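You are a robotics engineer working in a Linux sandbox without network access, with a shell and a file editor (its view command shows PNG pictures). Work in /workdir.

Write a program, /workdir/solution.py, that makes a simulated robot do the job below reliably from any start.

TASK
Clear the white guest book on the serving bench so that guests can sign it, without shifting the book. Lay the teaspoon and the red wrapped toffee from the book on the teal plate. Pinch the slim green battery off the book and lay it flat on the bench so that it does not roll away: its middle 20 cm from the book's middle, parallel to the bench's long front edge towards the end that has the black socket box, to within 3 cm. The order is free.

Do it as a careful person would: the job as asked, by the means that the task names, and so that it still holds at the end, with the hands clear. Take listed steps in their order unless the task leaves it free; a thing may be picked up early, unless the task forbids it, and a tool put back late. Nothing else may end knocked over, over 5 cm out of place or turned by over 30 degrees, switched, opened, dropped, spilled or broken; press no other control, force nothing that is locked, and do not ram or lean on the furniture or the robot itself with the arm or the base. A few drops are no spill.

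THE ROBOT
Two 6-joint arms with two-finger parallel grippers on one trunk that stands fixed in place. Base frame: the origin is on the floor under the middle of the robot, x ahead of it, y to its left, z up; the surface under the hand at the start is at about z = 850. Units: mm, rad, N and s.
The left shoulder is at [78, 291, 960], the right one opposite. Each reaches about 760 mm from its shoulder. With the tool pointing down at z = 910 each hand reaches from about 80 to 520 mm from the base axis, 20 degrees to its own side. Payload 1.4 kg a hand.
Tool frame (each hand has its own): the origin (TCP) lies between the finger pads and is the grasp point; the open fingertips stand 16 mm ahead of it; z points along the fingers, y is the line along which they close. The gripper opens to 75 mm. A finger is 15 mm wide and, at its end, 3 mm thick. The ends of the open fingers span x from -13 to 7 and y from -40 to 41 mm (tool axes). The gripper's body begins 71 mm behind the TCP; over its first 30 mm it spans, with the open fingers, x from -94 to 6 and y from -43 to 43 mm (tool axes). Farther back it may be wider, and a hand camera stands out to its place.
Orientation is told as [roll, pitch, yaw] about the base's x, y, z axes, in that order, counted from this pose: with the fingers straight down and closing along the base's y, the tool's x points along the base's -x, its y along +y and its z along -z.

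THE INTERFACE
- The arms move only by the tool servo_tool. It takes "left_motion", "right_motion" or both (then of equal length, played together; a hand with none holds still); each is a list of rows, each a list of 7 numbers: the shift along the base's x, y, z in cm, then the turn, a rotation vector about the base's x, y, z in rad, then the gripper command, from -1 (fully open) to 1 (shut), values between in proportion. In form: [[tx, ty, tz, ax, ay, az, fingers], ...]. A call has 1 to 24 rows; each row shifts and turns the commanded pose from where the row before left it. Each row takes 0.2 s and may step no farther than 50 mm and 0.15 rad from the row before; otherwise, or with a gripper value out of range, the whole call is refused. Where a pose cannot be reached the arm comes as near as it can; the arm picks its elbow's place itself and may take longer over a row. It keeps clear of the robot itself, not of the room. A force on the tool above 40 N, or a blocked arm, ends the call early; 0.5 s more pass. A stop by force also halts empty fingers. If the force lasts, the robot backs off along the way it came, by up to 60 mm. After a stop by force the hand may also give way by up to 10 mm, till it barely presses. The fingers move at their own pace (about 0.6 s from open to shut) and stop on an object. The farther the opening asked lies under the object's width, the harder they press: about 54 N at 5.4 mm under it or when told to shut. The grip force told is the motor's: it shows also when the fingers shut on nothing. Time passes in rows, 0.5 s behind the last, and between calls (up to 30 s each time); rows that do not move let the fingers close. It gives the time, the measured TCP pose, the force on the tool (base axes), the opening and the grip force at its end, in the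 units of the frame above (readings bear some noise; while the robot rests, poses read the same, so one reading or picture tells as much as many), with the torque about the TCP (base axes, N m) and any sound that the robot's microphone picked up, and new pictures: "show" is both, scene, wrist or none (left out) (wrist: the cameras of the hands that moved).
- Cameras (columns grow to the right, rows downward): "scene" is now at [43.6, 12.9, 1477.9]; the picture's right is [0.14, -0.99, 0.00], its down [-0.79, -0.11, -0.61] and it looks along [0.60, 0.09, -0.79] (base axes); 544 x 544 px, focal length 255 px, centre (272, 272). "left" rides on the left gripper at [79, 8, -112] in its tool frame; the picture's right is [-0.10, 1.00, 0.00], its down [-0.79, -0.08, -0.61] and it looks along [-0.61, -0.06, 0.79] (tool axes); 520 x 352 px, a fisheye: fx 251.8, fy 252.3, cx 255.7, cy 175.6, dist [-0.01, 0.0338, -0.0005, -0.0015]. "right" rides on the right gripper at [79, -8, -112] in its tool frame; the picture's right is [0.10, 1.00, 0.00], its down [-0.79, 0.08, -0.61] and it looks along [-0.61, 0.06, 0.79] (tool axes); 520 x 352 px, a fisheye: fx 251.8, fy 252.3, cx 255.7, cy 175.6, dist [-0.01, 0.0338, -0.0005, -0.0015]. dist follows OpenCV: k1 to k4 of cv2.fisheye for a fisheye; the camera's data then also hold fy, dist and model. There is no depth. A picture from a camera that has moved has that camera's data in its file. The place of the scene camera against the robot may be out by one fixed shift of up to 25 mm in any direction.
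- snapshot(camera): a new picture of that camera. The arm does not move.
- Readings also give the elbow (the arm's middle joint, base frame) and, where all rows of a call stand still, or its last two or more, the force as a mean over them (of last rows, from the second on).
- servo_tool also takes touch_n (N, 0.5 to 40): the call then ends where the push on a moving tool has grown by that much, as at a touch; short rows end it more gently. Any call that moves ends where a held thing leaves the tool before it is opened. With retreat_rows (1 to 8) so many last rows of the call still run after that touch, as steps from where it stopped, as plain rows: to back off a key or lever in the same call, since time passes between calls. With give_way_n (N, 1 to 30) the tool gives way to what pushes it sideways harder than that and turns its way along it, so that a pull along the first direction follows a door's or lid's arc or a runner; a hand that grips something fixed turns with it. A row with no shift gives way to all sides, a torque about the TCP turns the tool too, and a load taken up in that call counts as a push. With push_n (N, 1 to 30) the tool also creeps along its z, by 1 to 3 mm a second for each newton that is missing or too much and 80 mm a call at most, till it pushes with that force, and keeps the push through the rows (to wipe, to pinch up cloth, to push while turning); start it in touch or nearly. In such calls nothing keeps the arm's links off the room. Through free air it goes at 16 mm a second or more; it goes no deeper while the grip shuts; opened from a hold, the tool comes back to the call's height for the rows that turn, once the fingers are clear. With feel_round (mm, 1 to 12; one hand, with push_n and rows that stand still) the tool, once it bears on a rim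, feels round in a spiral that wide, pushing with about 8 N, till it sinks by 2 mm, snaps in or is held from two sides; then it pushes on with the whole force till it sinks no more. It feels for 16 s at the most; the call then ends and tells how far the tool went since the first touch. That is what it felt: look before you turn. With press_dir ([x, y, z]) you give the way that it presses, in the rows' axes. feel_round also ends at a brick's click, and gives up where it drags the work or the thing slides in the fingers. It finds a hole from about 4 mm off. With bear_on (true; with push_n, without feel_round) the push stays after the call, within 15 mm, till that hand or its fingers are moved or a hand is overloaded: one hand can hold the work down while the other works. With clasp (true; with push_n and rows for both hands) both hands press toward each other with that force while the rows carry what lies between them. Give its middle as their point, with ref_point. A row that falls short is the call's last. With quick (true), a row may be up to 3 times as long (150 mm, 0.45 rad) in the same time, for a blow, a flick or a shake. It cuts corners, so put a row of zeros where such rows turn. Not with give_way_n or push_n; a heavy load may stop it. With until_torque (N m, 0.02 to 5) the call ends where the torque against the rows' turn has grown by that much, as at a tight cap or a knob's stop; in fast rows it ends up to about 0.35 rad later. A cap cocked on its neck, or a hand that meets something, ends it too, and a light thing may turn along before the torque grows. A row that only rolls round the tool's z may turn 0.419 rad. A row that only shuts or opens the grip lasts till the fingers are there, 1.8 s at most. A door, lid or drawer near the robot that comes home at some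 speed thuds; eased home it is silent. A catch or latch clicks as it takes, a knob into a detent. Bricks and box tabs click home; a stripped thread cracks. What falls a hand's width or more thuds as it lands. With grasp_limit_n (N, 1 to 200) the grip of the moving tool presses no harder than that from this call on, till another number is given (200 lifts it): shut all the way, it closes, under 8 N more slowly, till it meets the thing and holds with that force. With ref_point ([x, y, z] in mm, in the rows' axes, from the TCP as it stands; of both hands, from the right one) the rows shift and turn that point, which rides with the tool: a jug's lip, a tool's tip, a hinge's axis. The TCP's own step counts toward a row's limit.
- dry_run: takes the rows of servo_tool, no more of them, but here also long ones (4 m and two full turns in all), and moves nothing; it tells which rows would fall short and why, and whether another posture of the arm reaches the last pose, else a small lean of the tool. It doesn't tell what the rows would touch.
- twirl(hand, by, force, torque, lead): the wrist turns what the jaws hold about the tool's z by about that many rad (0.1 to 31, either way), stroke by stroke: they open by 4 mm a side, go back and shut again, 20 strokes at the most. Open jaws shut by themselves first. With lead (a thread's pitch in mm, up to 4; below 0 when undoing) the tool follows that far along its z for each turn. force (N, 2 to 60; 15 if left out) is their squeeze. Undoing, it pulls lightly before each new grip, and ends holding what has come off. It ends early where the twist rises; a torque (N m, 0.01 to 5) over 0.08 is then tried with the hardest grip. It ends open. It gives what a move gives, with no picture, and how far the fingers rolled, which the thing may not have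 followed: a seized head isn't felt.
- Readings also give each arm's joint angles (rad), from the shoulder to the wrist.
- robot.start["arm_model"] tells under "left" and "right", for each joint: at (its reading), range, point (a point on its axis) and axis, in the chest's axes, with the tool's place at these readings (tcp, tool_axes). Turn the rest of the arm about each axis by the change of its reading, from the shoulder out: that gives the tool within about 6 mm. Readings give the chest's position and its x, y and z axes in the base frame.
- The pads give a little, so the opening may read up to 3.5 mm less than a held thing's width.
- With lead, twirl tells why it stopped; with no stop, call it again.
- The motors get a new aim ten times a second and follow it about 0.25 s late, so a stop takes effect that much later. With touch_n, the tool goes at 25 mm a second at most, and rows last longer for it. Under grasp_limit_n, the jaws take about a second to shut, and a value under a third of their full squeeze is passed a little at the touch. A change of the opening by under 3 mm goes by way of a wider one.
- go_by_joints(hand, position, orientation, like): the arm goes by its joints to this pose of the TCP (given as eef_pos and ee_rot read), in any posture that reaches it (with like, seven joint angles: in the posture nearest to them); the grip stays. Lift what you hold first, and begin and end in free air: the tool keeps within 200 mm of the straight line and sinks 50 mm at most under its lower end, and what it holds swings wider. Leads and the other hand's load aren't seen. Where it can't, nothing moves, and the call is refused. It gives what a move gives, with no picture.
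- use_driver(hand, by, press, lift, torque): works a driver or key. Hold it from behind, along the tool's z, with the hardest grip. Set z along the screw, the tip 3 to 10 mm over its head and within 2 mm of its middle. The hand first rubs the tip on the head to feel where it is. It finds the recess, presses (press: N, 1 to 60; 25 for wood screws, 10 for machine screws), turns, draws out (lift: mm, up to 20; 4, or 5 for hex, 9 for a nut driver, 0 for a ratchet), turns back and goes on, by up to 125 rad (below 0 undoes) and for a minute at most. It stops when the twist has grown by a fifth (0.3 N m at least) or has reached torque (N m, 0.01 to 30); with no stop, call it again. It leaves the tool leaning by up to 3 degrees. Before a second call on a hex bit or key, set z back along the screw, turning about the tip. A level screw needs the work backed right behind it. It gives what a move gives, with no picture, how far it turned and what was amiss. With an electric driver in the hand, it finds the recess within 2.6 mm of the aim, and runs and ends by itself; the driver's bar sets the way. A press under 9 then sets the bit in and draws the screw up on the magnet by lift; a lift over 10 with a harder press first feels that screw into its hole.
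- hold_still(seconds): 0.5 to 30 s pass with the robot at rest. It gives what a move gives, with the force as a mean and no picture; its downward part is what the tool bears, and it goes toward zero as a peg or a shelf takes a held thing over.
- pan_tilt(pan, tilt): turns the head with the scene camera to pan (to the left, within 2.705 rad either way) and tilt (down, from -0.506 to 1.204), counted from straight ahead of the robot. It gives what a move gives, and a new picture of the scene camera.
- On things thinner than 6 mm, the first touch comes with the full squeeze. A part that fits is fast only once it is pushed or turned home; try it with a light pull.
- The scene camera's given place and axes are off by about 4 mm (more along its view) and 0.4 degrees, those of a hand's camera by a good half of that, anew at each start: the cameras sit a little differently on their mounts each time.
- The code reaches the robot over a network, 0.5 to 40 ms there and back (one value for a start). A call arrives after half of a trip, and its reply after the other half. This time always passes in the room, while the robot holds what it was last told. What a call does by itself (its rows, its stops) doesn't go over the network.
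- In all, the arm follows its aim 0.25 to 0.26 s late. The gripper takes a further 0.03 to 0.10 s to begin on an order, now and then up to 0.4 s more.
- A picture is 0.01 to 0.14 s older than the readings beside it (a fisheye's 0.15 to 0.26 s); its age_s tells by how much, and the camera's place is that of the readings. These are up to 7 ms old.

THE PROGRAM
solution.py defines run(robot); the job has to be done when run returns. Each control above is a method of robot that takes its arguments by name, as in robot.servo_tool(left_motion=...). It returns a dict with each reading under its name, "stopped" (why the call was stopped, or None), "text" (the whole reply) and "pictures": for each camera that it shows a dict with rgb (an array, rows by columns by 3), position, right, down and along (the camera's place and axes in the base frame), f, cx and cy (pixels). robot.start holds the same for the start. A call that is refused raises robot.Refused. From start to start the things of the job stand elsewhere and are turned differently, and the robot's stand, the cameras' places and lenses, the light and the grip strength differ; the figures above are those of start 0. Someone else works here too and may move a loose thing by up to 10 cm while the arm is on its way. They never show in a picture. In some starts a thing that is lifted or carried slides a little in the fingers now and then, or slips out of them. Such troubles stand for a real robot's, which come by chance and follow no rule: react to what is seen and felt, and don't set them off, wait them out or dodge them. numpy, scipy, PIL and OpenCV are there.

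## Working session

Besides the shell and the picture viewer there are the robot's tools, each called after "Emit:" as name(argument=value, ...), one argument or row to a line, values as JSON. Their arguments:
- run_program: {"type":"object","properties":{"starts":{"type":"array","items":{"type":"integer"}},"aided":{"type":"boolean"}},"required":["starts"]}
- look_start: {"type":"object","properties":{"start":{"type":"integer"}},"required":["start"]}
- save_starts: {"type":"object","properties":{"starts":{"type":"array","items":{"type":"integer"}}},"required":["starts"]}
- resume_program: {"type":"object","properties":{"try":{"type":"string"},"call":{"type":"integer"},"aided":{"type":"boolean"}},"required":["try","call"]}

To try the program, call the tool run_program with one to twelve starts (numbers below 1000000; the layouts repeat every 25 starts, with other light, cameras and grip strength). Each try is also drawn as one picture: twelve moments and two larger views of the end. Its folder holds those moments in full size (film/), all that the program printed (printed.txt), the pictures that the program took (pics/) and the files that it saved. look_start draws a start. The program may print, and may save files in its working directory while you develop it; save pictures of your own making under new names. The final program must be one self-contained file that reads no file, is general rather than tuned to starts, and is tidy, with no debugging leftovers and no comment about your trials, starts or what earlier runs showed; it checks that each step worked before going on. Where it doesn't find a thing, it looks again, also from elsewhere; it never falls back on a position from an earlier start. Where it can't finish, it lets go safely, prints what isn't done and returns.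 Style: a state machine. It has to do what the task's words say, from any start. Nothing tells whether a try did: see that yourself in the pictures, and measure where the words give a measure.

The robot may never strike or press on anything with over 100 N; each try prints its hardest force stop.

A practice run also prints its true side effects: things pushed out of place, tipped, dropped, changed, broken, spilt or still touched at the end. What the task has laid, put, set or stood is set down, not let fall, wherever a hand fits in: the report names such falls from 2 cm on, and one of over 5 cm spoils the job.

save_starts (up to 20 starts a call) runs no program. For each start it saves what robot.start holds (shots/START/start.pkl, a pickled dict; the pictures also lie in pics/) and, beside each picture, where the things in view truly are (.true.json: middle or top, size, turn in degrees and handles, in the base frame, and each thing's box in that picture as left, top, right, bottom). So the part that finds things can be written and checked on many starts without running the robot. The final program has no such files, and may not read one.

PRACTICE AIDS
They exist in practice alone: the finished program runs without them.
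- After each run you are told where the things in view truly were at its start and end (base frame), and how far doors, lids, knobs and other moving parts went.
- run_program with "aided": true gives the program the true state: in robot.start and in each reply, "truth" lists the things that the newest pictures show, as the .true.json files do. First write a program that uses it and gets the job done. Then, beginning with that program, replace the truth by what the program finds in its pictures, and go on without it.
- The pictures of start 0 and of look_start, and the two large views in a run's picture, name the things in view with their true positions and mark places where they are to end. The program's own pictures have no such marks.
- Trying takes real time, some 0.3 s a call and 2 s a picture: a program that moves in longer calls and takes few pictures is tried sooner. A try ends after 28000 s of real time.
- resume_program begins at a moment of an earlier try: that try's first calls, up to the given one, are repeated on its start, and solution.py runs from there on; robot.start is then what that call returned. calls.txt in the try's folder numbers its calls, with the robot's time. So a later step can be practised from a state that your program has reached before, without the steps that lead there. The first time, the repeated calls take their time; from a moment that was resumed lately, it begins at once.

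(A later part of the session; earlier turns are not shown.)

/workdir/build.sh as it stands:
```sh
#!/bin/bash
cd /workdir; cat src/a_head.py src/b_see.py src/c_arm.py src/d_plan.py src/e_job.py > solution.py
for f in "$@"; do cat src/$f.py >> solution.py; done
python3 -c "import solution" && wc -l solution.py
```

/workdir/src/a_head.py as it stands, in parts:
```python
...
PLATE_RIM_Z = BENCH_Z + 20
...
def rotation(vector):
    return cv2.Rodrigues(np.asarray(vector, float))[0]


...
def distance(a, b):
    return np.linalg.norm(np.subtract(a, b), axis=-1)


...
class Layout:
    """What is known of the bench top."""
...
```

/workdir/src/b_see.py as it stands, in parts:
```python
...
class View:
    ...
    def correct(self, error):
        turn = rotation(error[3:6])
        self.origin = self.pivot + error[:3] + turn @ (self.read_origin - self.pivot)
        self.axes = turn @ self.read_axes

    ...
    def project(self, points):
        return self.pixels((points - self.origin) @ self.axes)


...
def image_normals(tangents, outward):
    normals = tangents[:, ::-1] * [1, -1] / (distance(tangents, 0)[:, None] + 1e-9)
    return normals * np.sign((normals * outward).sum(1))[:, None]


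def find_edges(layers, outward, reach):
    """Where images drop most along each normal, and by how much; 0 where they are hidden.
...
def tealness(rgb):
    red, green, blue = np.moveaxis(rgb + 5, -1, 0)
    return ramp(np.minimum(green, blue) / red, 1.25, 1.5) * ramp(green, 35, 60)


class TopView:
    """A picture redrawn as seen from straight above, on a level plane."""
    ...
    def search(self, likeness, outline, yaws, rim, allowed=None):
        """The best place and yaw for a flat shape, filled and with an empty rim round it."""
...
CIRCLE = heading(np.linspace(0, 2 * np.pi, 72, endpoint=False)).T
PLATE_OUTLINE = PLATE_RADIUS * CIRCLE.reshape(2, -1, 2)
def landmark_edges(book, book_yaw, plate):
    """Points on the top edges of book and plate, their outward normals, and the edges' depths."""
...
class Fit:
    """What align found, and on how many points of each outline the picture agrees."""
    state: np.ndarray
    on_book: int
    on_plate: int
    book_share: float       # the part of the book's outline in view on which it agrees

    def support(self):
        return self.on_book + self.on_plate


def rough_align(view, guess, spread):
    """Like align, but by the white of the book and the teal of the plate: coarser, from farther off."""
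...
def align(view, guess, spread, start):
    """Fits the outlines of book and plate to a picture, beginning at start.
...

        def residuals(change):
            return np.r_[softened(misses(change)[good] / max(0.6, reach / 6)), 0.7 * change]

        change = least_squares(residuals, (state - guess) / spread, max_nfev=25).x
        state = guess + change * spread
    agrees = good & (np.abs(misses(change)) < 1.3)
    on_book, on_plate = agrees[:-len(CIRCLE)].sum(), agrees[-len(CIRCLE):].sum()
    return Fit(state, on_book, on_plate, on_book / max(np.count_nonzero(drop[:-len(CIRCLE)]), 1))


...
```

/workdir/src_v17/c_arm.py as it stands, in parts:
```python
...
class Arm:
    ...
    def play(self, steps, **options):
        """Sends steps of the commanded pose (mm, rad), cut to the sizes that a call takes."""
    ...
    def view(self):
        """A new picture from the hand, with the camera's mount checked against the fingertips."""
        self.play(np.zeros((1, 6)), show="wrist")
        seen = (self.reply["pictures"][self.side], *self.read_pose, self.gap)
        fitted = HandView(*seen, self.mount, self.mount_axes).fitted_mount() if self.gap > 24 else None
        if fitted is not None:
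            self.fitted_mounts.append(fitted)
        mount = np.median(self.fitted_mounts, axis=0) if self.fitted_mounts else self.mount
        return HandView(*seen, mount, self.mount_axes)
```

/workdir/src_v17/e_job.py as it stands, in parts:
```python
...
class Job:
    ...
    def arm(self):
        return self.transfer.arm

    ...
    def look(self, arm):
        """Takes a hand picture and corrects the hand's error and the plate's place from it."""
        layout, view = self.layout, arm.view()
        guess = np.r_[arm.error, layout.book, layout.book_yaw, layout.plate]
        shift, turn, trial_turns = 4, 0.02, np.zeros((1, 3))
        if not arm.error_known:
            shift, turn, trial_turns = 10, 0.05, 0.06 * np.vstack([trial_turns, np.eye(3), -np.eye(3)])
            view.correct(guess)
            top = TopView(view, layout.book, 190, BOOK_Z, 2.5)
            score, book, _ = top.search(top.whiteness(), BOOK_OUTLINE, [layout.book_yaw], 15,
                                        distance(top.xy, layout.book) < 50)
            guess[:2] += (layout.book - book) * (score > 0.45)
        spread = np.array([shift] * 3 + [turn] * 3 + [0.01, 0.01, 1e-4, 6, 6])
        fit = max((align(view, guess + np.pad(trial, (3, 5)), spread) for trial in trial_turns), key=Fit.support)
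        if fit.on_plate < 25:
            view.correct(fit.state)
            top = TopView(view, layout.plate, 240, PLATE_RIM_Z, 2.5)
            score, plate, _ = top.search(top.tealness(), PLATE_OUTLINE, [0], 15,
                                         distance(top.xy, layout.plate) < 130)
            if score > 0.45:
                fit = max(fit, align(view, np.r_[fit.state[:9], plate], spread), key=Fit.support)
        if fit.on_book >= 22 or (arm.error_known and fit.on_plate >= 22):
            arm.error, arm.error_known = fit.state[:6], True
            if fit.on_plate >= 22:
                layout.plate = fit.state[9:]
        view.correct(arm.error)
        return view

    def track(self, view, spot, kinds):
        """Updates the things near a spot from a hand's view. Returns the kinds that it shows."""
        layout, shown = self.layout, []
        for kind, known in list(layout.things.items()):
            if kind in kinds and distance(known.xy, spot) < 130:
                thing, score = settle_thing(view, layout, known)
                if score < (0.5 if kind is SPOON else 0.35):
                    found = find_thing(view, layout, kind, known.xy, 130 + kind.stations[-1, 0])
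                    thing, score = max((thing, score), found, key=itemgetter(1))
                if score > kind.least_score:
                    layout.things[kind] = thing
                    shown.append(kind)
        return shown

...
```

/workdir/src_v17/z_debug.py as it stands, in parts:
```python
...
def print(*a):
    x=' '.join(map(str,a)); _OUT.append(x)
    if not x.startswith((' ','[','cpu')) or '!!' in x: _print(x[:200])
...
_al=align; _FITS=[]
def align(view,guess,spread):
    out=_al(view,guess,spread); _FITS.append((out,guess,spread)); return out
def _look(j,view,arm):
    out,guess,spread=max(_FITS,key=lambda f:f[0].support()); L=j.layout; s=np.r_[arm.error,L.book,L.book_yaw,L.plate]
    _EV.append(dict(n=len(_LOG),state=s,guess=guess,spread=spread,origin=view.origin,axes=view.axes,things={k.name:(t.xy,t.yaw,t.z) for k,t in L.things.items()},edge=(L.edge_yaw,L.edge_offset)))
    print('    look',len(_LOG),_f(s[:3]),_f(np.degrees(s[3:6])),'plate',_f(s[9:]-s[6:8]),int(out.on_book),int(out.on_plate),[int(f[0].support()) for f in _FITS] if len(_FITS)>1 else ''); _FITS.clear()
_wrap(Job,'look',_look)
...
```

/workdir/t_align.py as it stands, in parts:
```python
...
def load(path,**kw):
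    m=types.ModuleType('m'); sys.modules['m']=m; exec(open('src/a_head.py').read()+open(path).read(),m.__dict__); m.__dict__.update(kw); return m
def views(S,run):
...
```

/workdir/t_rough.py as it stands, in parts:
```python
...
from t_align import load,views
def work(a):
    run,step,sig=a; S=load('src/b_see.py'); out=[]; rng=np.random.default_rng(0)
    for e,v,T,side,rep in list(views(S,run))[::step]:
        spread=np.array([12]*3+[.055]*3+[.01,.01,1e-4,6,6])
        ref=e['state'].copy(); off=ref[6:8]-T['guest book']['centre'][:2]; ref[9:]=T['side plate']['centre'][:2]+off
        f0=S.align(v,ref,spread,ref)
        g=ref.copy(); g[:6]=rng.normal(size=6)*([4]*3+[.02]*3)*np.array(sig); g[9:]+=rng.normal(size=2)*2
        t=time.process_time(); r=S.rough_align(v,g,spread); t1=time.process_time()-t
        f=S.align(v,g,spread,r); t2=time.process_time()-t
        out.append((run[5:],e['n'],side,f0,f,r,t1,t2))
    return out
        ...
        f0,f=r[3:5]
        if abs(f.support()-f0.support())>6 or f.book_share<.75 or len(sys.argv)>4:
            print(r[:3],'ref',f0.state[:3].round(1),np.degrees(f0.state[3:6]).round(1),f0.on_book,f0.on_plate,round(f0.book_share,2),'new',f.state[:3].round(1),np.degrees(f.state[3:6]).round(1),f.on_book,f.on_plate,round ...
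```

```bash
cd /workdir && OMP_NUM_THREADS=1 OPENBLAS_NUM_THREADS=1 timeout 550 python3 t_rough.py 015,016,017_start1,017_start3,017_start6,017_start8 2 3 | cut -c1-170
```

```text
Traceback (most recent call last):
  File "/workdir/t_rough.py", line 17, in <module>
    with Pool(2) as p: res=sum(p.map(work,[(r,int(sys.argv[2]),float(sys.argv[3])) for r in runs]),[])
                               ~~~~~^^^^^^^^^^^^^^^^^^^^^^^^^^^^^^^^^^^^^^^^^^^^^^^^^^^^^^^^^^^^^^
multiprocessing.pool.MaybeEncodingError: Error sending result: '[[('015_start18', 6, 'right', Fit(state=array([ 6.53022670e+00,  7.12022817e+00,  6.87891890e+00,  2.35322080e-02,
       -5.09632943e-02, -4.68404663e-02,  4.97573613e+02, -1.18684540e+01,
       -7.59193189e-03,  4.84537102e+02,  2.26747491e+02]), on_book=np.int64(61), on_plate=np.int64(28), book_share=np.float64(0.9682539682539683)), Fit(state=array([ 6.54822606e+00,  7.10993478e+00,  6.87081016e+00,  2.36138498e-02,
       -5.09126089e-02, -4.68191623e-02,  4.97573617e+02, -1.18684548e+01,
       -7.59190285e-03,  4.84568870e+02,  2.26763982e+02]), on_book=np.int64(61), on_plate=np.int64(28), book_share=np.float64(0.9682539682539683)), array([ 8.91979731e+00,  6.40067609e+00,  4.25327894e+00,  3.44797973e-02,
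       -4.94304610e-02, -4.05343412e-02,  4.97573616e+02, -1.18684512e+01,
       -7.59196999e-03,  4.84102475e+02,  2.25659421e+02]), 0.321857552, 0.49452033900000003), ('015_start18', 13, 'right', Fit(state=array([ 6.45626339e+00,  6.98750824e+00,  6.64125579e+00,  1.80663828e-02,
       -5.25674613e-02, -5.30383323e-02,  4.97573596e+02, -1.18684564e+01,
       -7.59205236e-03,  4.85375730e+02,  2.26841001e+02]), on_book=np.int64(70), on_plate=np.int64(27), book_share=np.float64(0.958904109589041)), Fit(state=array([ 6.45786011e+00,  6.98777967e+00,  6.64012830e+00,  1.80544589e-02,
       -5.25943498e-02, -5.30141849e-02,  4.97573580e+02, -1.18684757e+01,
       -7.59181814e-03,  4.85348857e+02,  2.26818709e+02]), on_book=np.int64(70), on_plate=np.int64(27), book_share=np.float64(0.958904109589041)), array([ 6.20130124e+00,  6.81252891e+00,  4.60667761e+00,  2.62171390e-02,
       -7.63075155e-02, -4.39661482e-02,  4.97573593e+02, -1.18684716e+01,
       -7.59215619e-03,  4.80766757e+02,  2.25385088e+02]), 0.32605139299999997, 0.5319105629999998), ('015_start18', 19, 'right', Fit(state=array([ 6.75359787e+00,  3.11857067e+00,  6.83706596e+00,  7.33656948e-03,
       -4.62457877e-02, -4.86143702e-02,  4.97573632e+02, -1.18683656e+01,
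       -7.59126563e-03,  4.82573636e+02,  2.26131642e+02]), on_book=np.int64(52), on_plate=np.int64(0), book_share=np.float64(0.896551724137931)), Fit(state=array([ 6.77899678e+00,  3.09730465e+00,  6.83947256e+00,  7.46708155e-03,
       -4.61284823e-02, -4.82748115e-02,  4.97573627e+02, -1.18683624e+01,
       -7.59083739e-03,  4.81243247e+02,  2.26834663e+02]), on_book=np.int64(52), on_plate=np.int64(0), book_share=np.float64(0.896551724137931)), array([ 1.02745597e+01, -3.40823684e+00,  9.29535418e+00,  9.83121795e-03,
       -1.44875257e-02, -1.09362314e-02,  4.97573626e+02, -1.18683586e+01,
       -7.59104750e-03,  4.80872308e+02,  2.27123058e+02]), 0.329360812, 0.8402312750000003), ('015_start18', 55, 'left', Fit(state=array([ 1.02453057e+01,  5.61381395e+00, -3.83772311e+00, -3.35081034e-03,
        2.96771609e-02,  1.37716764e-02,  4.97458797e+02, -1.19866590e+01,
       -7.82423233e-03,  4.84109475e+02,  2.26169405e+02]), on_book=np.int64(60), on_plate=np.int64(37), book_share=np.float64(0.9836065573770492)), Fit(state=array([ 1.02433684e+01,  5.61670658e+00, -3.84457942e+00, -3.38581596e-03,
        2.96050971e-02,  1.37826257e-02,  4.97458792e+02, -1.19866631e+01,
       -7.82410540e-03,  4.84092770e+02,  2.26164426e+02]), on_book=np.int64(60), on_plate=np.int64(37), book_share=np.float64(0.9836065573770492)), array([ 1.15309695e+01,  5.43915162e+00, -6.10187357e+00, -6.75101526e-03,
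        6.07870852e-03,  5.90690082e-04,  4.97458793e+02, -1.19866602e+01,
       -7.82410875e-03,  4.83356412e+02,  2.25114008e+02]), 0.344099006, 0.5721994160000001), ('015_start18', 65, 'left', Fit(state=array([ 1.06941638e+01, -6.62501605e-01, -1.91111689e+00, -1.75265588e-02,
        2.47099970e-02,  9.51818594e-03,  4.97458788e+02, -1.19865974e+01,
       -7.82378928e-03,  4.84900542e+02,  2.25298261e+02]), on_book=np.int64(55), on_plate=np.int64(47), book_share=np.float64(1.0)), Fit(state=array([ 1.08308243e+01, -6.89147675e-01, -1.91319396e+00, -1.74097978e-02,
        2.49841797e-02,  9.34105010e-03,  4.97458783e+02, -1.19865840e+01,
       -7.82375560e-03,  4.84946614e+02,  2.25314876e+02]), on_book=np.int64(55), on_plate=np.int64(48), book_share=np.float64(1.0)), array([ 6.46711550e+00,  4.87404911e+00, -8.22702214e-01, -8.09820197e-03,
       -6.28630618e-03,  3.87583883e-03,  4.97458788e+02, -1.19866054e+01,
       -7.82382238e-03,  4.84257208e+02,  2.31575057e+02]), 0.2992209020000005, 0.5419035500000002), ('015_start18', 89, 'left', Fit(state=array([ 9.83689107e+00,  5.71647713e+00, -3.59406832e+00,  7.21499257e-04,
        2.70290747e-02,  1.02149902e-02,  4.97444902e+02, -1.19803102e+01,
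       -7.71328445e-03,  4.84549895e+02,  2.26547612e+02]), on_book=np.int64(75), on_plate=np.int64(32), book_share=np.float64(1.0)), Fit(state=array([ 9.83705722e+00,  5.70907450e+00, -3.59017776e+00,  7.82026047e-04,
        2.70322821e-02,  1.02028152e-02,  4.97444892e+02, -1.19802909e+01,
       -7.71356097e-03,  4.84587967e+02,  2.26563704e+02]), on_book=np.int64(75), on_plate=np.int64(32), book_share=np.float64(1.0)), array([ 1.01403572e+01,  5.68812998e+00, -4.41614467e+00,  4.09194851e-03,
        2.46396891e-02,  1.03101568e-02,  4.97444895e+02, -1.19802923e+01,
       -7.71362360e-03,  4.83632721e+02,  2.27088780e+02]), 0.371459615, 0.5721597439999995), ('015_start18', 98, 'left', Fit(state=array([ 8.89696053e+00,  1.13723060e+00, -1.96499342e+00, -1.31547491e-02,
        2.33811696e-02,  9.34318325e-03,  4.97444917e+02, -1.19802579e+01,
       -7.71350856e-03,  4.84436959e+02,  2.25638881e+02]), on_book=np.int64(67), on_plate=np.int64(45), book_share=np.float64(1.0)), Fit(state=array([ 8.89269383e+00,  1.13995351e+00, -1.96381415e+00, -1.31616567e-02,
        2.33917892e-02,  9.36783675e-03,  4.97444919e+02, -1.19802457e+01,
       -7.71342516e-03,  4.84429667e+02,  2.25641738e+02]), on_book=np.int64(67), on_plate=np.int64(45), book_share=np.float64(1.0)), array([ 6.06978296e+00,  8.85310818e+00, -1.48265420e-01, -1.24231302e-02,
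        2.87782625e-02,  2.01494077e-02,  4.97444927e+02, -1.19802736e+01,
       -7.71361421e-03,  4.82038819e+02,  2.33744538e+02]), 0.3538132099999993, 0.5883750939999999)], [('016_start2', 10, 'right', Fit(state=array([ 1.26111880e+01,  8.55752935e+00,  8.44324011e-03, -4.72968955e-06,
        4.38952835e-03,  1.54376722e-03,  5.44887645e+02, -1.25064610e+01,
        3.14297224e-03,  4.83043799e+02,  2.43876194e+02]), on_book=np.int64(58), on_plate=np.int64(9), book_share=np.float64(0.9666666666666667)), Fit(state=array([ 1.26002114e+01,  8.53684245e+00, -6.34487635e-03,  1.66061746e-04,
        4.25642426e-03,  1.55190454e-03,  5.44887644e+02, -1.25064630e+01,
        3.14278290e-03,  4.83105239e+02,  2.43975771e+02]), on_book=np.int64(58), on_plate=np.int64(9), book_share=np.float64(0.9666666666666667)), array([ 1.13253414e+01,  6.81523446e+00, -2.92759637e+00,  1.57636285e-02,
       -1.30349158e-02, -1.08759086e-02,  5.44887640e+02, -1.25064705e+01,
        3.14299339e-03,  4.84705380e+02,  2.47101991e+02]), 0.32150202399999994, 0.544016515), ('016_start2', 18, 'right', Fit(state=array([ 1.24693663e+01,  7.81724513e+00,  2.26606445e-01, -3.14467754e-03,
        5.17141726e-03, -1.24892492e-03,  5.44887643e+02, -1.25064616e+01,
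        3.14300750e-03,  4.83449079e+02,  2.44091644e+02]), on_book=np.int64(69), on_plate=np.int64(9), book_share=np.float64(0.971830985915493)), Fit(state=array([ 1.24727317e+01,  7.81461806e+00,  2.21641873e-01, -3.12954038e-03,
        5.08243534e-03, -1.21490616e-03,  5.44887622e+02, -1.25064816e+01,
        3.14308602e-03,  4.83411692e+02,  2.44038111e+02]), on_book=np.int64(69), on_plate=np.int64(9), book_share=np.float64(0.971830985915493)), array([ 1.39825841e+01,  5.61460371e+00, -5.27897891e+00,  2.67301733e-02,
       -2.07671775e-02,  9.40917228e-03,  5.44887628e+02, -1.25064757e+01,
        3.14281402e-03,  4.80769396e+02,  2.42515477e+02]), 0.31940484900000055, 0.5841474780000002), ('016_start2', 24, 'right', Fit(state=array([ 1.21862247e+01,  1.03543256e+01,  5.80932570e-01, -1.04596334e-03,
       -2.91652917e-03, -1.02856118e-02,  5.44887642e+02, -1.25064596e+01,
        3.14301674e-03,  4.83887642e+02,  2.43493540e+02]), on_book=np.int64(51), on_plate=np.int64(0), book_share=np.float64(0.9107142857142857)), Fit(state=array([ 1.20803680e+01,  1.07872251e+01,  2.52826224e-01, -1.78982540e-03,
       -5.66196636e-03, -1.32205453e-02,  5.44887629e+02, -1.25064701e+01,
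        3.14308964e-03,  4.82557253e+02,  2.44196560e+02]), on_book=np.int64(50), on_plate=np.int64(0), book_share=np.float64(0.8928571428571429)), array([ 1.16605668e+01,  1.99627002e+00,  4.74437090e+00,  5.62445675e-04,
        1.79791023e-02,  1.73485585e-02,  5.44887630e+02, -1.25064639e+01,
        3.14297821e-03,  4.82555560e+02,  2.44197622e+02]), 0.3008022669999999, 0.6423183179999992), ('016_start2', 49, 'left', Fit(state=array([ 1.31504442e+01,  7.19476455e+00,  1.82488942e+00,  1.46169821e-02,
       -3.29221449e-02,  1.74673381e-02,  5.44992238e+02, -1.21671964e+01,
        3.64282673e-03,  4.83095491e+02,  2.43652232e+02]), on_book=np.int64(56), on_plate=np.int64(25), book_share=np.float64(1.0)), Fit(state=array([ 1.31479869e+01,  7.20183416e+00,  1.81139605e+00,  1.45347038e-02,
       -3.29738128e-02,  1.74972892e-02,  5.44992231e+02, -1.21672019e+01,
        3.64296753e-03,  4.83056113e+02,  2.43630817e+02]), on_book=np.int64(56), on_plate=np.int64(25), book_share=np.float64(1.0)), array([ 1.36678940e+01,  6.48368975e+00,  3.36286996e-02,  1.53251023e-02,
       -4.58318216e-02,  1.68613706e-02,  5.44992235e+02, -1.21671967e+01,
        3.64281682e-03,  4.81301494e+02,  2.41955725e+02]), 0.3534294080000002, 0.5744080460000003), ('016_start2', 57, 'left', Fit(state=array([ 1.27893542e+01,  6.84351095e+00,  2.13574840e+00,  1.38044926e-02,
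       -3.34611141e-02,  1.82774723e-02,  5.44992239e+02, -1.21671961e+01,
        3.64279198e-03,  4.82624684e+02,  2.43504981e+02]), on_book=np.int64(54), on_plate=np.int64(23), book_share=np.float64(0.9473684210526315)), Fit(state=array([ 1.27880763e+01,  6.83843963e+00,  2.14561933e+00,  1.38622094e-02,
       -3.34184569e-02,  1.82568738e-02,  5.44992233e+02, -1.21671881e+01,
        3.64261464e-03,  4.82657608e+02,  2.43527201e+02]), on_book=np.int64(54), on_plate=np.int64(23), book_share=np.float64(0.9473684210526315)), array([ 1.24487017e+01,  5.61884587e+00,  3.33724134e+00,  2.62106407e-02,
       -4.18306292e-02,  1.61122739e-02,  5.44992223e+02, -1.21671926e+01,
        3.64290791e-03,  4.86220755e+02,  2.45414832e+02]), 0.2996195249999989, 0.5202876229999998), ('016_start2', 61, 'left', Fit(state=array([ 1.22564265e+01,  6.37499997e+00,  1.94986708e+00,  1.37949619e-02,
       -3.36263408e-02,  1.67161740e-02,  5.44992239e+02, -1.21671963e+01,
        3.64280045e-03,  4.82753327e+02,  2.43605448e+02]), on_book=np.int64(54), on_plate=np.int64(23), book_share=np.float64(0.9473684210526315)), Fit(state=array([ 1.22488721e+01,  6.36645994e+00,  1.97020607e+00,  1.39061763e-02,
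       -3.34900559e-02,  1.67379733e-02,  5.44992228e+02, -1.21671774e+01,
        3.64255182e-03,  4.82797958e+02,  2.43643568e+02]), on_book=np.int64(54), on_plate=np.int64(23), book_share=np.float64(0.9473684210526315)), array([ 1.16260325e+01,  5.22887468e+00,  3.92062581e+00,  2.84891882e-02,
       -4.08962999e-02,  1.76838548e-02,  5.44992214e+02, -1.21671851e+01,
        3.64296157e-03,  4.87882696e+02,  2.46676921e+02]), 0.3306994259999989, 0.553560074), ('016_start2', 67, 'left', Fit(state=array([ 1.21502282e+01,  5.19925461e+00,  2.70825813e+00,  2.34762880e-02,
       -3.26205128e-02,  1.75051835e-02,  5.44992237e+02, -1.21671931e+01,
        3.64283072e-03,  4.83316520e+02,  2.42371785e+02]), on_book=np.int64(64), on_plate=np.int64(46), book_share=np.float64(1.0)), Fit(state=array([ 1.21540655e+01,  5.21768145e+00,  2.70995836e+00,  2.34171156e-02,
       -3.25303368e-02,  1.74499388e-02,  5.44992236e+02, -1.21671834e+01,
        3.64285206e-03,  4.83307789e+02,  2.42384034e+02]), on_book=np.int64(64), on_plate=np.int64(46), book_share=np.float64(1.0)), array([ 1.04255386e+01,  1.33997229e+01,  3.91319382e+00,  2.37606395e-02,
       -3.13544569e-02,  1.97700047e-02,  5.44992242e+02, -1.21672112e+01,
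        3.64286912e-03,  4.81782550e+02,  2.50319148e+02]), 0.2997915080000002, 0.5064816699999994), ('016_start2', 89, 'left', Fit(state=array([ 1.12639348e+01,  3.46565481e+00,  3.60916554e+00,  9.77921616e-03,
       -3.28891192e-02,  1.54519067e-02,  5.45887485e+02, -1.22572390e+01,
        3.83212996e-03,  4.84451014e+02,  2.44529496e+02]), on_book=np.int64(72), on_plate=np.int64(17), book_share=np.float64(1.0)), Fit(state=array([ 1.12709655e+01,  3.46831600e+00,  3.60750026e+00,  9.75059343e-03,
       -3.28916899e-02,  1.53414700e-02,  5.45887490e+02, -1.22572382e+01,
        3.83162080e-03,  4.84479531e+02,  2.44528439e+02]), on_book=np.int64(72), on_plate=np.int64(17), book_share=np.float64(1.0)), array([ 1.20864694e+01,  5.32477896e+00,  2.23123463e+00, -6.55314999e-03,
       -3.84250382e-02, -3.03252360e-03,  5.45887487e+02, -1.22572320e+01,
        3.83171619e-03,  4.85555503e+02,  2.41800180e+02]), 0.32593075900000024, 0.5065358599999996), ('016_start2', 100, 'left', Fit(state=array([ 1.32959815e+01,  5.22790337e+00,  3.68934190e+00,  1.53829191e-02,
       -3.24137912e-02,  1.58196543e-02,  5.45887484e+02, -1.22572341e+01,
        3.83212974e-03,  4.84738157e+02,  2.42795660e+02]), on_book=np.int64(76), on_plate=np.int64(44), book_share=np.float64(1.0)), Fit(state=array([ 1.33315492e+01,  5.24449509e+00,  3.69251298e+00,  1.53639544e-02,
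       -3.23714202e-02,  1.55804446e-02,  5.45887478e+02, -1.22572362e+01,
        3.83178814e-03,  4.84782419e+02,  2.42809628e+02]), on_book=np.int64(76), on_plate=np.int64(44), book_share=np.float64(1.0)), array([ 1.50550126e+01,  1.08837643e+01,  4.71138393e+00,  2.13722986e-02,
       -2.90443146e-02, -2.91701838e-03,  5.45887470e+02, -1.22572598e+01,
        3.83219230e-03,  4.87173211e+02,  2.49918947e+02]), 0.31719472400000015, 0.5396320219999993)]]'. Reason: 'PicklingError("Can't pickle <class 'm.Fit'>: it's not the same object as m.Fit")'
```

```bash
cd /workdir && sed -i "s/out.append((run\[5:\],e\['n'\],side,f0,f,r,t1,t2))/out.append((run[5:],e['n'],side,ns(f0),ns(f),r,t1,t2))/; s/^def work(a):/import types\nns=lambda f: types.SimpleNamespace(**vars(f),sup=f.support())\ndef work(a):/; s/f.support()-f0.support()/f.sup-f0.sup/" t_rough.py && (OMP_NUM_THREADS=1 OPENBLAS_NUM_THREADS=1 timeout 550 python3 t_rough.py 015,016,017_start1,017_start3,017_start6,017_start8 2 3 2>&1 | cut -c1-170 | head -60)
python3 - <<'EOF'
import pickle,numpy as np,glob
ds=[]
for run in sorted(glob.glob('runs/01[567]*')):
    d=pickle.load(open(run+'/log.pkl','rb'))
    for e in d['ev']:
        r=d['log'][e['n']-1][2]; p=d['log'][e['n']-2][2]; side=list(r['pictures'])[0]
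        if side=='scene': continue
        ds.append((np.linalg.norm(np.subtract(r[side+'_eef_pos'],p[side+'_eef_pos'])),run[5:],e['n'],r[side+'_joint angles'][3]))
x=np.array([d[0] for d in ds]); print(len(x),np.percentile(x,[50,70,80,90,95,99]).round(2))
print([(round(float(d[0]),1),)+d[1:] for d in ds if d[0]>1.5])
EOF
```

```text
178 time 0.2827482791179777 0.4730409123707862
rough-fine [ 0.276 -0.145 -0.867  0.005 -0.009 -0.001] [2.385 3.108 2.191 0.011 0.015 0.013]
share [0.84 0.88 0.89 0.91 0.97]
391 [0.14 0.24 0.42 0.79 1.45 4.95]
[(1.8, '015_start0', 98, 1.18), (1.5, '015_start1', 41, 0.696), (4.3, '015_start1', 81, 0.503), (1.5, '015_start18', 94, 1.066), (2.7, '016_start6', 177, 0.672), (1.9, '016_start7', 69, 0.852), (4.9, '017_start13', 88, 0.545), (2.3, '017_start13', 90, 0.848), (1.6, '017_start6', 23, 0.831), (1.8, '017_start6', 69, 0.796), (1.9, '017_start6', 98, 0.658), (6.5, '017_start9', 41, 0.525), (2.6, '017_start9', 55, 0.55), (3.2, '017_start9', 69, 0.565), (5.1, '017_start9', 164, 1.087), (4.5, '017_start9', 166, 0.408), (5.0, '017_start9', 168, 0.703), (8.2, '017_start9', 207, 0.529), (1.6, '017_start9', 209, 0.482)]
```

```bash
cd /workdir && cat > t_carry.py <<'EOF'
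import sys,glob,pickle,numpy as np
from t_align import load
S=load('src/b_see.py')
def pose(rep,side,err):
    return np.array(rep[side+'_eef_pos'])+err[:3], S.rotation(err[3:6])@S.Rotation.from_euler('xyz',rep[side+'_ee_rot']).as_matrix()@S.TOOL_DOWN
rows={}
for run in [r for p in sys.argv[1].split(',') for r in sorted(glob.glob(f'runs/{p}*'))]:
    d=pickle.load(open(run+'/log.pkl','rb')); ev=[e for e in d['ev']]
    for a,b in zip(ev,ev[1:]):
        ra,rb=d['log'][a['n']-1][2],d['log'][b['n']-1][2]; side=list(rb['pictures'])[0]
        if side not in ra['pictures'] or rb[side+'_grasp_force']<5 or ra[side+'_grasp_force']>5: continue
        rp=d['log'][a['n']][2]
        Ta={t['name']:t for t in ra['truth']}; Tb={t['name']:t for t in rb['truth']}
        off=np.r_[a['state'][6:8]-Ta['guest book']['centre'][:2],0]
        p,R=pose(rp,side,a['state'])
        name=min((n for n in ('teaspoon','wrapped toffee','aa battery') if n in Ta),key=lambda n:np.linalg.norm(Ta[n]['centre']+off-p))
        if name not in Tb: continue
        h=R.T@(Ta[name]['centre']+off-p)
        e=[]
        for st in (a['state'],b['state']):
            q,Q=pose(rb,side,st); e.append(q+Q@h-off-Tb[name]['centre'])
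        rows.setdefault(name,[]).append(e)
        if name=='aa battery': print(run[5:],side,'old',e[0].round(1),'new',e[1].round(1))
for n,e in rows.items():
    e=np.array(e); print(n,len(e),'old',e[:,0].mean(0).round(1),e[:,0].std(0).round(1),'new',e[:,1].mean(0).round(1),e[:,1].std(0).round(1))
EOF
python3 t_carry.py 015,016,017_start1,017_start3,017_start6,017_start8; grep -A28 'SET_DOWN' runs/017_start10/trace.txt | head -36 | cut -c1-150
```

```text
015_start0 right old [ 1.1 -1.2 -1.6] new [  1.5 -12.8  -2.6]
015_start1 right old [ 1.5 -4.6 -0.7] new [-0.3  1.9 -2.2]
015_start18 right old [-1.2  4.9  0.4] new [ -7.2 -10.9   9. ]
016_start2 right old [ 0.5 -1.7 -2. ] new [-0.1  1.8 -2.1]
016_start4 right old [ 1.  -6.4  0.1] new [-0.4 -1.7 -0.2]
016_start5 right old [ 1.3 -2.1  0.3] new [0.2 0.9 0.5]
016_start7 right old [-0.8  0.7 -1.2] new [ 1.1  1.7 -1.3]
017_start10 right old [ 1.1 -3.4 -2.5] new [-1.3 -7.4  4.6]
017_start11 right old [ 3.1 -8.9 -4. ] new [ 0.6  0.4 -3.2]
017_start12 right old [ 0.2 -1.  -2.2] new [-1.1  0.6 -1. ]
017_start13 right old [ 1.3 -4.9 -1.6] new [ 0.6  1.3 -2. ]
017_start3 right old [ 2.5 -3.1 -1.2] new [ 1.2 -0.1 -0. ]
017_start6 right old [ 2.5 -3.  -0.7] new [ 2.3  1.5 -0.4]
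017_start8 right old [-3.2  2.  -1.7] new [-0.3 -1.6 -0.1]
aa battery 14 old [ 0.8 -2.3 -1.3] [1.6 3.3 1.2] new [-0.2 -1.7 -0.1] [2.2 4.7 3.1]
teaspoon 16 old [ 0.4  2.1 -1.1] [0.8 2.5 1. ] new [ 0.4 -0.  -0.8] [1.7 4.7 0.7]
wrapped toffee 16 old [ 0.2  1.8 -1.2] [1.8 4.  1. ] new [-0.1  0.5 -1.1] [1.4 4.8 0.9]
[43.5 #21] SET_DOWN
      move [500.0, -178.0, 888.0] err [-0.8, -0.7, -0.4] [-0.4, 0.7, -0.1] elbow 1.66
        shift [0.4, 0.3, -3.5] [498.2, -178.1, 883.8]
        shift [0.7, -0.2, -3.5] [499.4, -178.1, 880.1]
        shift [0.1, -0.2, -2.0] [498.8, -178.2, 878.2]
        shift [0.4, -0.1, -2.0] [499.4, -178.5, 876.9]
        shift [0.0, 0.0, -2.0] [499.4, -178.4, 876.9]
        shift [0.0, -0.0, -2.0] [501.1, -178.1, 877.2]
        shift [-0.0, -0.0, -2.0] [501.0, -177.9, 876.4]
        shift [-0.0, -0.0, -2.0] [501.8, -177.7, 876.2]
        shift [-0.0, -0.0, -2.0] [502.9, -177.2, 876.1]
        shift [-0.0, -0.0, -2.0] [503.9, -176.7, 875.6]
        shift [-0.0, -0.0, -2.0] [506.4, -175.8, 875.6]
        shift [0.0, 0.0, 9.5] [506.7, -176.4, 876.4]
      touch True z-expected [7.2, 2.0, 5.1] [5.6, 5.6, 5.9, 5.1, 4.9, 4.8, 4.3, 4.3, 5.1]
[54.6 #34] RELEASE
      fingers 18.2 gap 18.2 0.0 [504.1, -177.1, 874.0]
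      fingers 36.4 gap 36.3 0.1 [503.0, -182.8, 874.4]
      move [503.0, -183.0, 899.0] err [-0.1, 3.1, -3.4] [0.6, 0.4, 0.3] elbow 1.64
[59.9 #37] SURVEY
      move [503.0, -180.0, 936.0] err [0.3, 0.5, -2.4] [0.0, 0.0, 0.0] elbow 1.54
      move [436.0, -198.0, 971.0] err [-0.1, 3.1, -0.4] [0.6, -0.1, 0.1] elbow 1.76
      move [290.0, -450.0, 1010.0] err [-1.1, 2.6, -0.7] [0.5, 0.1, -0.2] elbow 1.79
    survey book [485.0, 21.6] edge 0.5 157.8 bat [489.1, -165.4] -3.2 z850 s0.00 (true [490.0, -165.0, 857.0] -4 tilt 141) | tof [478.2, 42.8] 179.3 z
[66.8 #41] CHOOSE
    plan teaspoon left along 10 aside 0 yaw 0.0 open 25.8 lift 0 tilt [25.0, 25.0] goal [447.5, 271.9] 0.2 cost 3.3
[66.8 #41] APPROACH
      move [436.0, 118.0, 955.0] err [0.2, -0.3, -1.4] [-0.1, 0.2, 0.1] elbow 1.52
      move [490.0, 91.0, 920.0] err [-0.4, 1.3, -0.2] [0.1, 0.0, 0.2] elbow 1.28
--
[107.8 #70] SET_DOWN
      move [454.0, 271.0, 895.0] err [-1.1, 0.9, -0.9] [0.3, 0.3, 0.2] elbow 1.89
        shift [0.5, -0.4, -3.5] [454.0, 271.9, 891.0]
        shift [0.1, -0.3, -3.5] [454.4, 272.0, 887.2]
        shift [-0.1, -0.3, -2.0] [453.8, 271.8, 885.3]
        shift [0.2, -0.2, -2.0] [454.7, 272.0, 883.5]
```

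```bash
cd /workdir && ./build.sh z_debug >/dev/null 2>&1; grep -B3 -m1 SET_DOWN runs/017_start10/trace.txt | cut -c1-150; grep -B3 -m1 SET_DOWN runs/017_start11/trace.txt | cut -c1-150;  python3 ov.py 017_start10
```

```text
      move [517.0, 18.0, 908.0] err [-0.5, -1.9, -1.2] [-0.3, 0.3, -0.1] elbow 0.6
      move [500.0, -178.0, 908.0] err [-2.3, -0.3, -2.9] [-0.4, 0.7, -0.1] elbow 1.6
    look 21 [3.9, -10.8, 6.8] [1.2, 1.6, 0.6] plate [-43.3, 250.1] 51 0 
[43.5 #21] SET_DOWN
      move [523.0, -57.0, 896.0] err [1.1, -0.2, 5.9] [0.2, -0.2, 0.0] elbow 1.0
      move [527.0, -197.0, 896.0] err [-1.9, 0.7, -6.3] [-0.1, 1.0, 0.2] elbow 1.44
    look 17 [-7.3, -10.6, -7.2] [-1.9, 4.2, 0.5] plate [-59.7, 239.0] 54 0 
[34.7 #17] SET_DOWN
[8, 10, 12, 17, 21, 44, 46, 52, 54, 56, 58, 60, 62, 64, 66, 70, 91, 93, 100, 104]
```

```bash
cd /workdir && python3 ov.py 017_start10 17 21 && grep -m8 ' look ' runs/017_start10/trace.txt | cut -c1-120; grep -m8 ' look ' runs/017_start11/trace.txt | cut -c1-120
```

```text
    look 8 [6.3, -5.3, 1.8] [0.4, 0.2, -0.6] plate [-43.3, 250.1] 62 20 [82, 82, 82, 82, 82, 82, 82]
    look 10 [6.6, -7.1, 0.6] [0.4, 0.2, -0.9] plate [-43.3, 250.1] 57 17 
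    look 12 [6.3, -7.1, 0.0] [0.3, 0.2, -0.9] plate [-43.3, 250.1] 56 15 
    look 17 [6.0, -6.7, 0.1] [0.2, 0.2, -0.8] plate [-43.3, 250.1] 52 14 
    look 21 [3.9, -10.8, 6.8] [1.2, 1.6, 0.6] plate [-43.3, 250.1] 51 0 
    look 44 [2.1, -1.4, 2.4] [0.2, 0.9, 0.6] plate [-43.1, 250.5] 59 30 [89, 89, 89, 89, 89, 89, 89]
    look 46 [5.9, -4.7, -1.3] [0.3, 1.0, 0.6] plate [-43.2, 250.5] 62 30 
    look 52 [5.8, -4.5, -1.0] [0.3, 0.9, 0.7] plate [-43.2, 250.5] 59 31 
    look 6 [-5.8, -17.6, -5.9] [-2.6, 4.2, 0.9] plate [-59.7, 239.0] 70 16 [43, 40, 58, 40, 86, 36, 19]
    look 8 [-4.4, -19.4, -8.2] [-2.8, 4.2, 0.9] plate [-59.7, 239.0] 69 16 
    look 13 [-4.7, -19.6, -8.0] [-2.9, 4.3, 0.7] plate [-59.7, 239.0] 70 14 
    look 17 [-7.3, -10.6, -7.2] [-1.9, 4.2, 0.5] plate [-59.7, 239.0] 54 0 
    look 41 [-6.4, -1.5, -3.5] [3.7, 2.4, -1.9] plate [-59.9, 239.7] 71 27 [98, 98, 98, 98, 97, 65, 98]
    look 43 [-6.8, -1.8, -5.5] [3.7, 2.5, -2.0] plate [-60.3, 239.7] 65 27 
    look 47 [-6.7, -1.6, -5.3] [3.7, 2.5, -1.9] plate [-60.2, 239.7] 59 27 
    look 51 [-7.5, -7.7, -4.4] [2.6, 2.8, -1.7] plate [-59.6, 238.9] 72 47 
```

View /workdir/pics/ov.png

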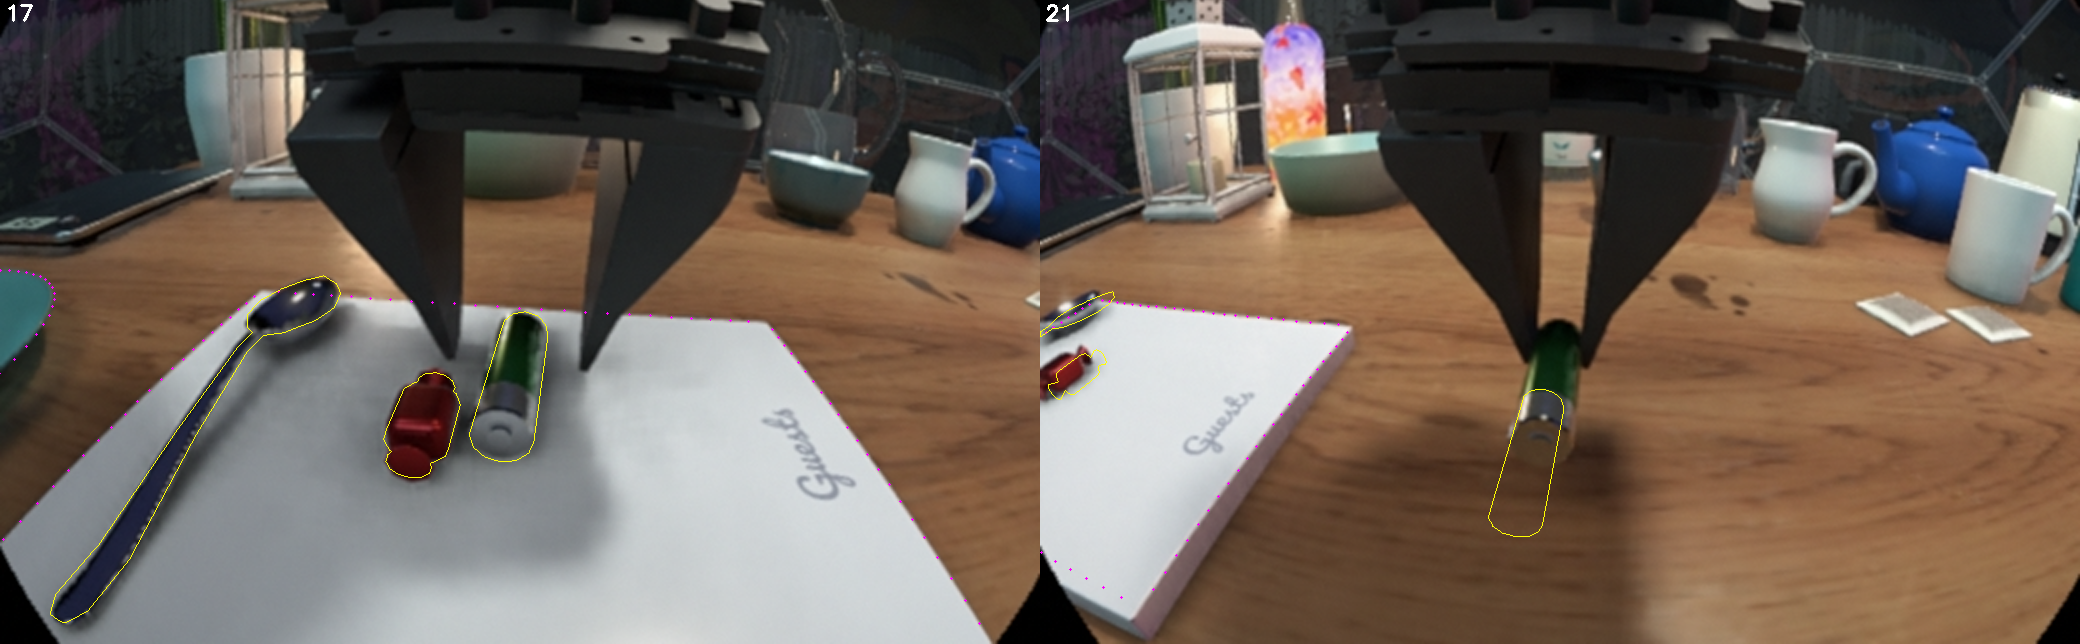

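```bash
cd /workdir && python3 - <<'EOF'
s=open('src/b_see.py').read()
s=s.replace('''    book_share: float       # the part of the book's outline in view on which it agrees

    def support(self):
        return self.on_book + self.on_plate
''','''    off_book: int           # points of the book's outline that are in view but don't agree

    def support(self):
        return self.on_book + self.on_plate

    def sound(self):
        return self.support() >= 30 and self.off_book <= 5 + self.on_book / 4
''')
s=s.replace("return Fit(state, on_book, on_plate, on_book / max(np.count_nonzero(drop[:-len(CIRCLE)]), 1))\n",
'''return Fit(state, on_book, on_plate, np.count_nonzero(drop[:-len(CIRCLE)]) - on_book)


def locate_hand(view, layout, error, closely):
    """Fits a hand's error and the plate's place to its picture; closely if the error is about known."""
    shift, turn = (4, 0.02) if closely else (12, 0.055)
    guess = np.r_[error, layout.book, layout.book_yaw, layout.plate]
    spread = np.array([shift] * 3 + [turn] * 3 + [0.01, 0.01, 1e-4, 6, 6])
    fit = max((align(view, guess, spread, start) for start in (guess, rough_align(view, guess, spread))),
              key=Fit.support)
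    if fit.on_plate < 25:
        view.correct(fit.state)
        top = TopView(view, layout.plate, 240, PLATE_RIM_Z, 2.5)
        score, plate, _ = top.search(tealness(top.rgb), PLATE_OUTLINE, [0], 15,
                                     distance(top.xy, layout.plate) < 130)
        if score > 0.45:
            guess[9:] = plate
            fit = max(fit, align(view, guess, spread, np.r_[fit.state[:9], plate]), key=Fit.support)
    return locate_hand(view, layout, error, False) if closely and not fit.sound() else fit
''')
open('src/b_see.py','w').write(s)

j=open('src/e_job.py').read()
old=j[j.index("        layout, view = self.layout, arm.view()\n        guess"):j.index("    def track(")]
new='''        view = arm.view()
        fit = locate_hand(view, self.layout, arm.error, arm.error_known)
        if fit.sound() and distance(fit.state[:3], 0) < 45:
            arm.error, arm.error_known = fit.state[:6], True
            if fit.on_plate >= 22:
                self.layout.plate = fit.state[9:]
        view.correct(arm.error)
        return view

'''
j=j.replace(old,new)
open('src/e_job.py','w').write(j)

c=open('src/c_arm.py').read()
c=c.replace('''        """A new picture from the hand, with the camera's mount checked against the fingertips."""
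        self.play(np.zeros((1, 6)), show="wrist")
''','''        """A picture from the hand at rest, with the camera's mount checked against the fingertips."""
        for _ in range(4):
            before = self.tcp
            self.play(np.zeros((1, 6)), show="wrist")
            if distance(self.tcp, before) < 1.2:
                break
''')
open('src/c_arm.py','w').write(c)

z=open('src/z_debug.py').read()
z=z.replace("def align(view,guess,spread):\n    out=_al(view,guess,spread)","def align(view,guess,spread,start):\n    out=_al(view,guess,spread,start)")
z=z.replace("int(out.on_book),int(out.on_plate),","int(out.on_book),int(out.on_plate),'off',int(out.off_book),'' if out.sound() else 'UNSOUND',")
open('src/z_debug.py','w').write(z)
EOF
./build.sh z_debug
cat > t_carry2.py <<'EOF'
import sys,glob,pickle,numpy as np
from multiprocessing import Pool
from t_align import load,views
def work(run):
    S=load('src/b_see.py'); out=[]
    def pose(rep,side,err):
        return np.array(rep[side+'_eef_pos'])+err[:3], S.rotation(err[3:6])@S.Rotation.from_euler('xyz',rep[side+'_ee_rot']).as_matrix()@S.TOOL_DOWN
    d=pickle.load(open(run+'/log.pkl','rb')); V=list(views(S,run))
    for (a,va,Ta,sa,ra),(b,vb,Tb,side,rb) in zip(V,V[1:]):
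        if side!=sa or rb[side+'_grasp_force']<5 or ra[side+'_grasp_force']>5: continue
        rp=d['log'][a['n']][2]; st=a['state']; L=S.Layout(st[6:8],st[8],st[9:].copy())
        fa=S.locate_hand(va,L,st[:6],True)
        off=np.r_[st[6:8]-Ta['guest book']['centre'][:2],0]
        p,R=pose(rp,side,fa.state)
        name=min((n for n in ('teaspoon','wrapped toffee','aa battery') if n in Ta),key=lambda n:np.linalg.norm(Ta[n]['centre']+off-p))
        h=R.T@(Ta[name]['centre']+off-p)
        fb=S.locate_hand(vb,L,fa.state[:6],True)
        e=[]
        for st in (fa.state,fb.state):
            q,Q=pose(rb,side,st); e.append(q+Q@h-off-Tb[name]['centre'])
        out.append((run[5:],name,e,int(fb.on_book),int(fb.on_plate),int(fb.off_book)))
    return out
if __name__=='__main__':
    with Pool(2) as p: res=sum(p.map(work,[r for p in sys.argv[1].split(',') for r in sorted(glob.glob(f'runs/{p}*'))]),[])
    for r in res:
        if r[1]=='aa battery' or np.abs(r[2][1]).max()>4: print(r[0],r[1],r[2][0].round(1),r[2][1].round(1),r[3:])
    for n in ('teaspoon','wrapped toffee','aa battery'):
        e=np.array([r[2] for r in res if r[1]==n]); print(n,len(e),'old',e[:,0].mean(0).round(1),e[:,0].std(0).round(1),'new',e[:,1].mean(0).round(1),e[:,1].std(0).round(1))
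EOF
OMP_NUM_THREADS=1 OPENBLAS_NUM_THREADS=1 timeout 550 python3 t_carry2.py 015,016,017_start1,017_start3,017_start6,017_start8 2>&1 | cut -c1-150 | head -50
```

```text
1338 solution.py
015_start0 aa battery [ 1.1 -1.2 -1.6] [-0.1 -0.2 -1.4] (52, 0, 4)
015_start1 aa battery [ 1.5 -4.6 -0.7] [ 0.9 -0.2 -1. ] (56, 0, 6)
015_start18 aa battery [-1.2  4.9  0.4] [-1.5  2.5 -0.1] (53, 0, 5)
016_start2 aa battery [ 0.5 -1.7 -2. ] [-0.2  2.  -1.8] (50, 0, 6)
016_start4 aa battery [ 1.  -6.4  0.1] [-0.5 -1.6 -0. ] (57, 0, 9)
016_start5 aa battery [ 1.3 -2.1  0.3] [0.2 1.8 0.2] (52, 0, 7)
016_start7 aa battery [-0.8  0.7 -1.2] [ 1.   1.9 -1.1] (53, 0, 5)
017_start10 aa battery [ 1.1 -3.4 -2.5] [-1.3 -7.4  4.6] (51, 0, 1)
017_start11 aa battery [ 3.1 -8.9 -4. ] [ 0.6  0.4 -3.2] (54, 0, 6)
017_start12 aa battery [ 0.2 -1.  -2.2] [-1.1  0.6 -1. ] (56, 0, 5)
017_start13 aa battery [ 1.3 -4.9 -1.6] [ 0.6  1.3 -2. ] (53, 0, 7)
017_start3 aa battery [ 2.5 -3.1 -1.2] [ 1.2 -0.1 -0. ] (51, 0, 5)
017_start6 aa battery [ 2.5 -3.  -0.7] [ 2.3  1.5 -0.4] (49, 0, 6)
017_start8 aa battery [-3.2  2.  -1.7] [-0.3 -1.6 -0.1] (50, 0, 5)
teaspoon 16 old [ 0.4  2.1 -1.1] [0.8 2.5 1. ] new [ 0.2 -1.1 -0.6] [1.2 0.8 0.7]
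wrapped toffee 16 old [ 0.2  1.8 -1.2] [1.8 4.  1. ] new [-0.1 -0.7 -0.9] [1.3 1.1 0.9]
aa battery 14 old [ 0.8 -2.3 -1.3] [1.6 3.3 1.2] new [ 0.1  0.1 -0.5] [1.  2.4 1.7]
```

```bash
cd /workdir && cat > t_dbg.py <<'EOF'
import numpy as np,cv2
from t_align import load,views
S=load('src/b_see.py')
V={e['n']:(e,v) for e,v,*_ in views(S,'runs/017_start10')}
g=V[17][0]['state']; v=V[21][1]
sp=np.array([4]*3+[.02]*3+[.01,.01,1e-4,6,6])
r=S.rough_align(v,g,sp); print('rough',r[:3].round(1),np.degrees(r[3:6]).round(1))
for st in (g,r):
    f=S.align(v,g,sp,st); print(f.state[:3].round(1),np.degrees(f.state[3:6]).round(1),f.on_book,f.off_book)
red,green,blue=np.where(v.clear>0,np.moveaxis(v.rgb,-1,0),np.nan)
v.correct(f.state); s=f.state
pts,n,dep=S.landmark_edges(s[6:8],s[8],s[9:]); px=v.project(pts)
out=S.image_normals(v.project(pts+np.cross(S.UP,n))-px,v.project(pts+n)-px)
side=((v.project(pts-np.outer(dep,S.UP))-px)*out).sum(1)
fo,dr=S.find_edges([(green,px),(blue-red,px+np.maximum(side,0)[:,None]*out)],out,3)
for k in range(4): print(k,[(i,round(float(((fo-px)*out).sum(1)[24*k+i]),1),int(dr[24*k+i])) for i in range(24) if dr[24*k+i]])
im=cv2.resize((v.rgb*(0.5+0.5*v.clear[...,None])).astype(np.uint8),None,fx=3,fy=3,interpolation=cv2.INTER_CUBIC)
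for p,d in zip(px,dr): cv2.circle(im,tuple(np.round((p+.5)*3-.5).astype(int).tolist()),2,(255,0,255) if d else (0,255,255),-1)
cv2.imwrite('pics/ov.png',im[::-1,::-1,::-1][350:,:900])
EOF
python3 t_dbg.py
```

```text
rough [ 7.1 -6.6  1.6] [ 0.3 -0.  -1.1]
[  3.9 -10.8   6.8] [1.2 1.6 0.6] 51 1
[ 8.2 -1.9  1. ] [-0.1 -0.6 -1.6] 48 1
0 [(0, 0.1, 181), (1, 0.1, 193), (2, 0.0, 165), (3, 0.2, 179), (4, -0.1, 183), (5, 0.2, 176), (6, -0.1, 172), (7, -0.1, 168), (8, -0.0, 178), (9, -0.1, 174), (10, 0.1, 183), (11, -0.2, 179), (12, 0.0, 176), (13, -0.3, 178), (14, -0.0, 174), (15, -0.2, 183), (16, -0.1, 175), (17, -0.0, 186), (18, -0.1, 182), (19, 0.1, 180), (20, -0.0, 155), (21, 0.5, 109), (22, 2.6, 140), (23, -0.1, 23)]
1 [(22, 0.4, 149), (23, -0.1, 103)]
2 []
3 [(0, 0.3, 119), (1, 0.1, 138), (2, 0.1, 138), (3, 0.1, 140), (4, -0.1, 141), (5, -0.1, 136), (6, -0.1, 138), (7, -0.1, 141), (8, 0.0, 137), (9, 0.0, 137), (10, 0.0, 140), (11, -0.2, 131), (12, -0.2, 133), (13, -0.1, 123), (14, 0.0, 122), (15, -0.0, 112), (16, -0.0, 104), (17, 0.1, 102), (18, 0.0, 104), (19, -0.0, 111), (20, 0.0, 115), (21, -0.0, 110), (22, 0.1, 107)]
```

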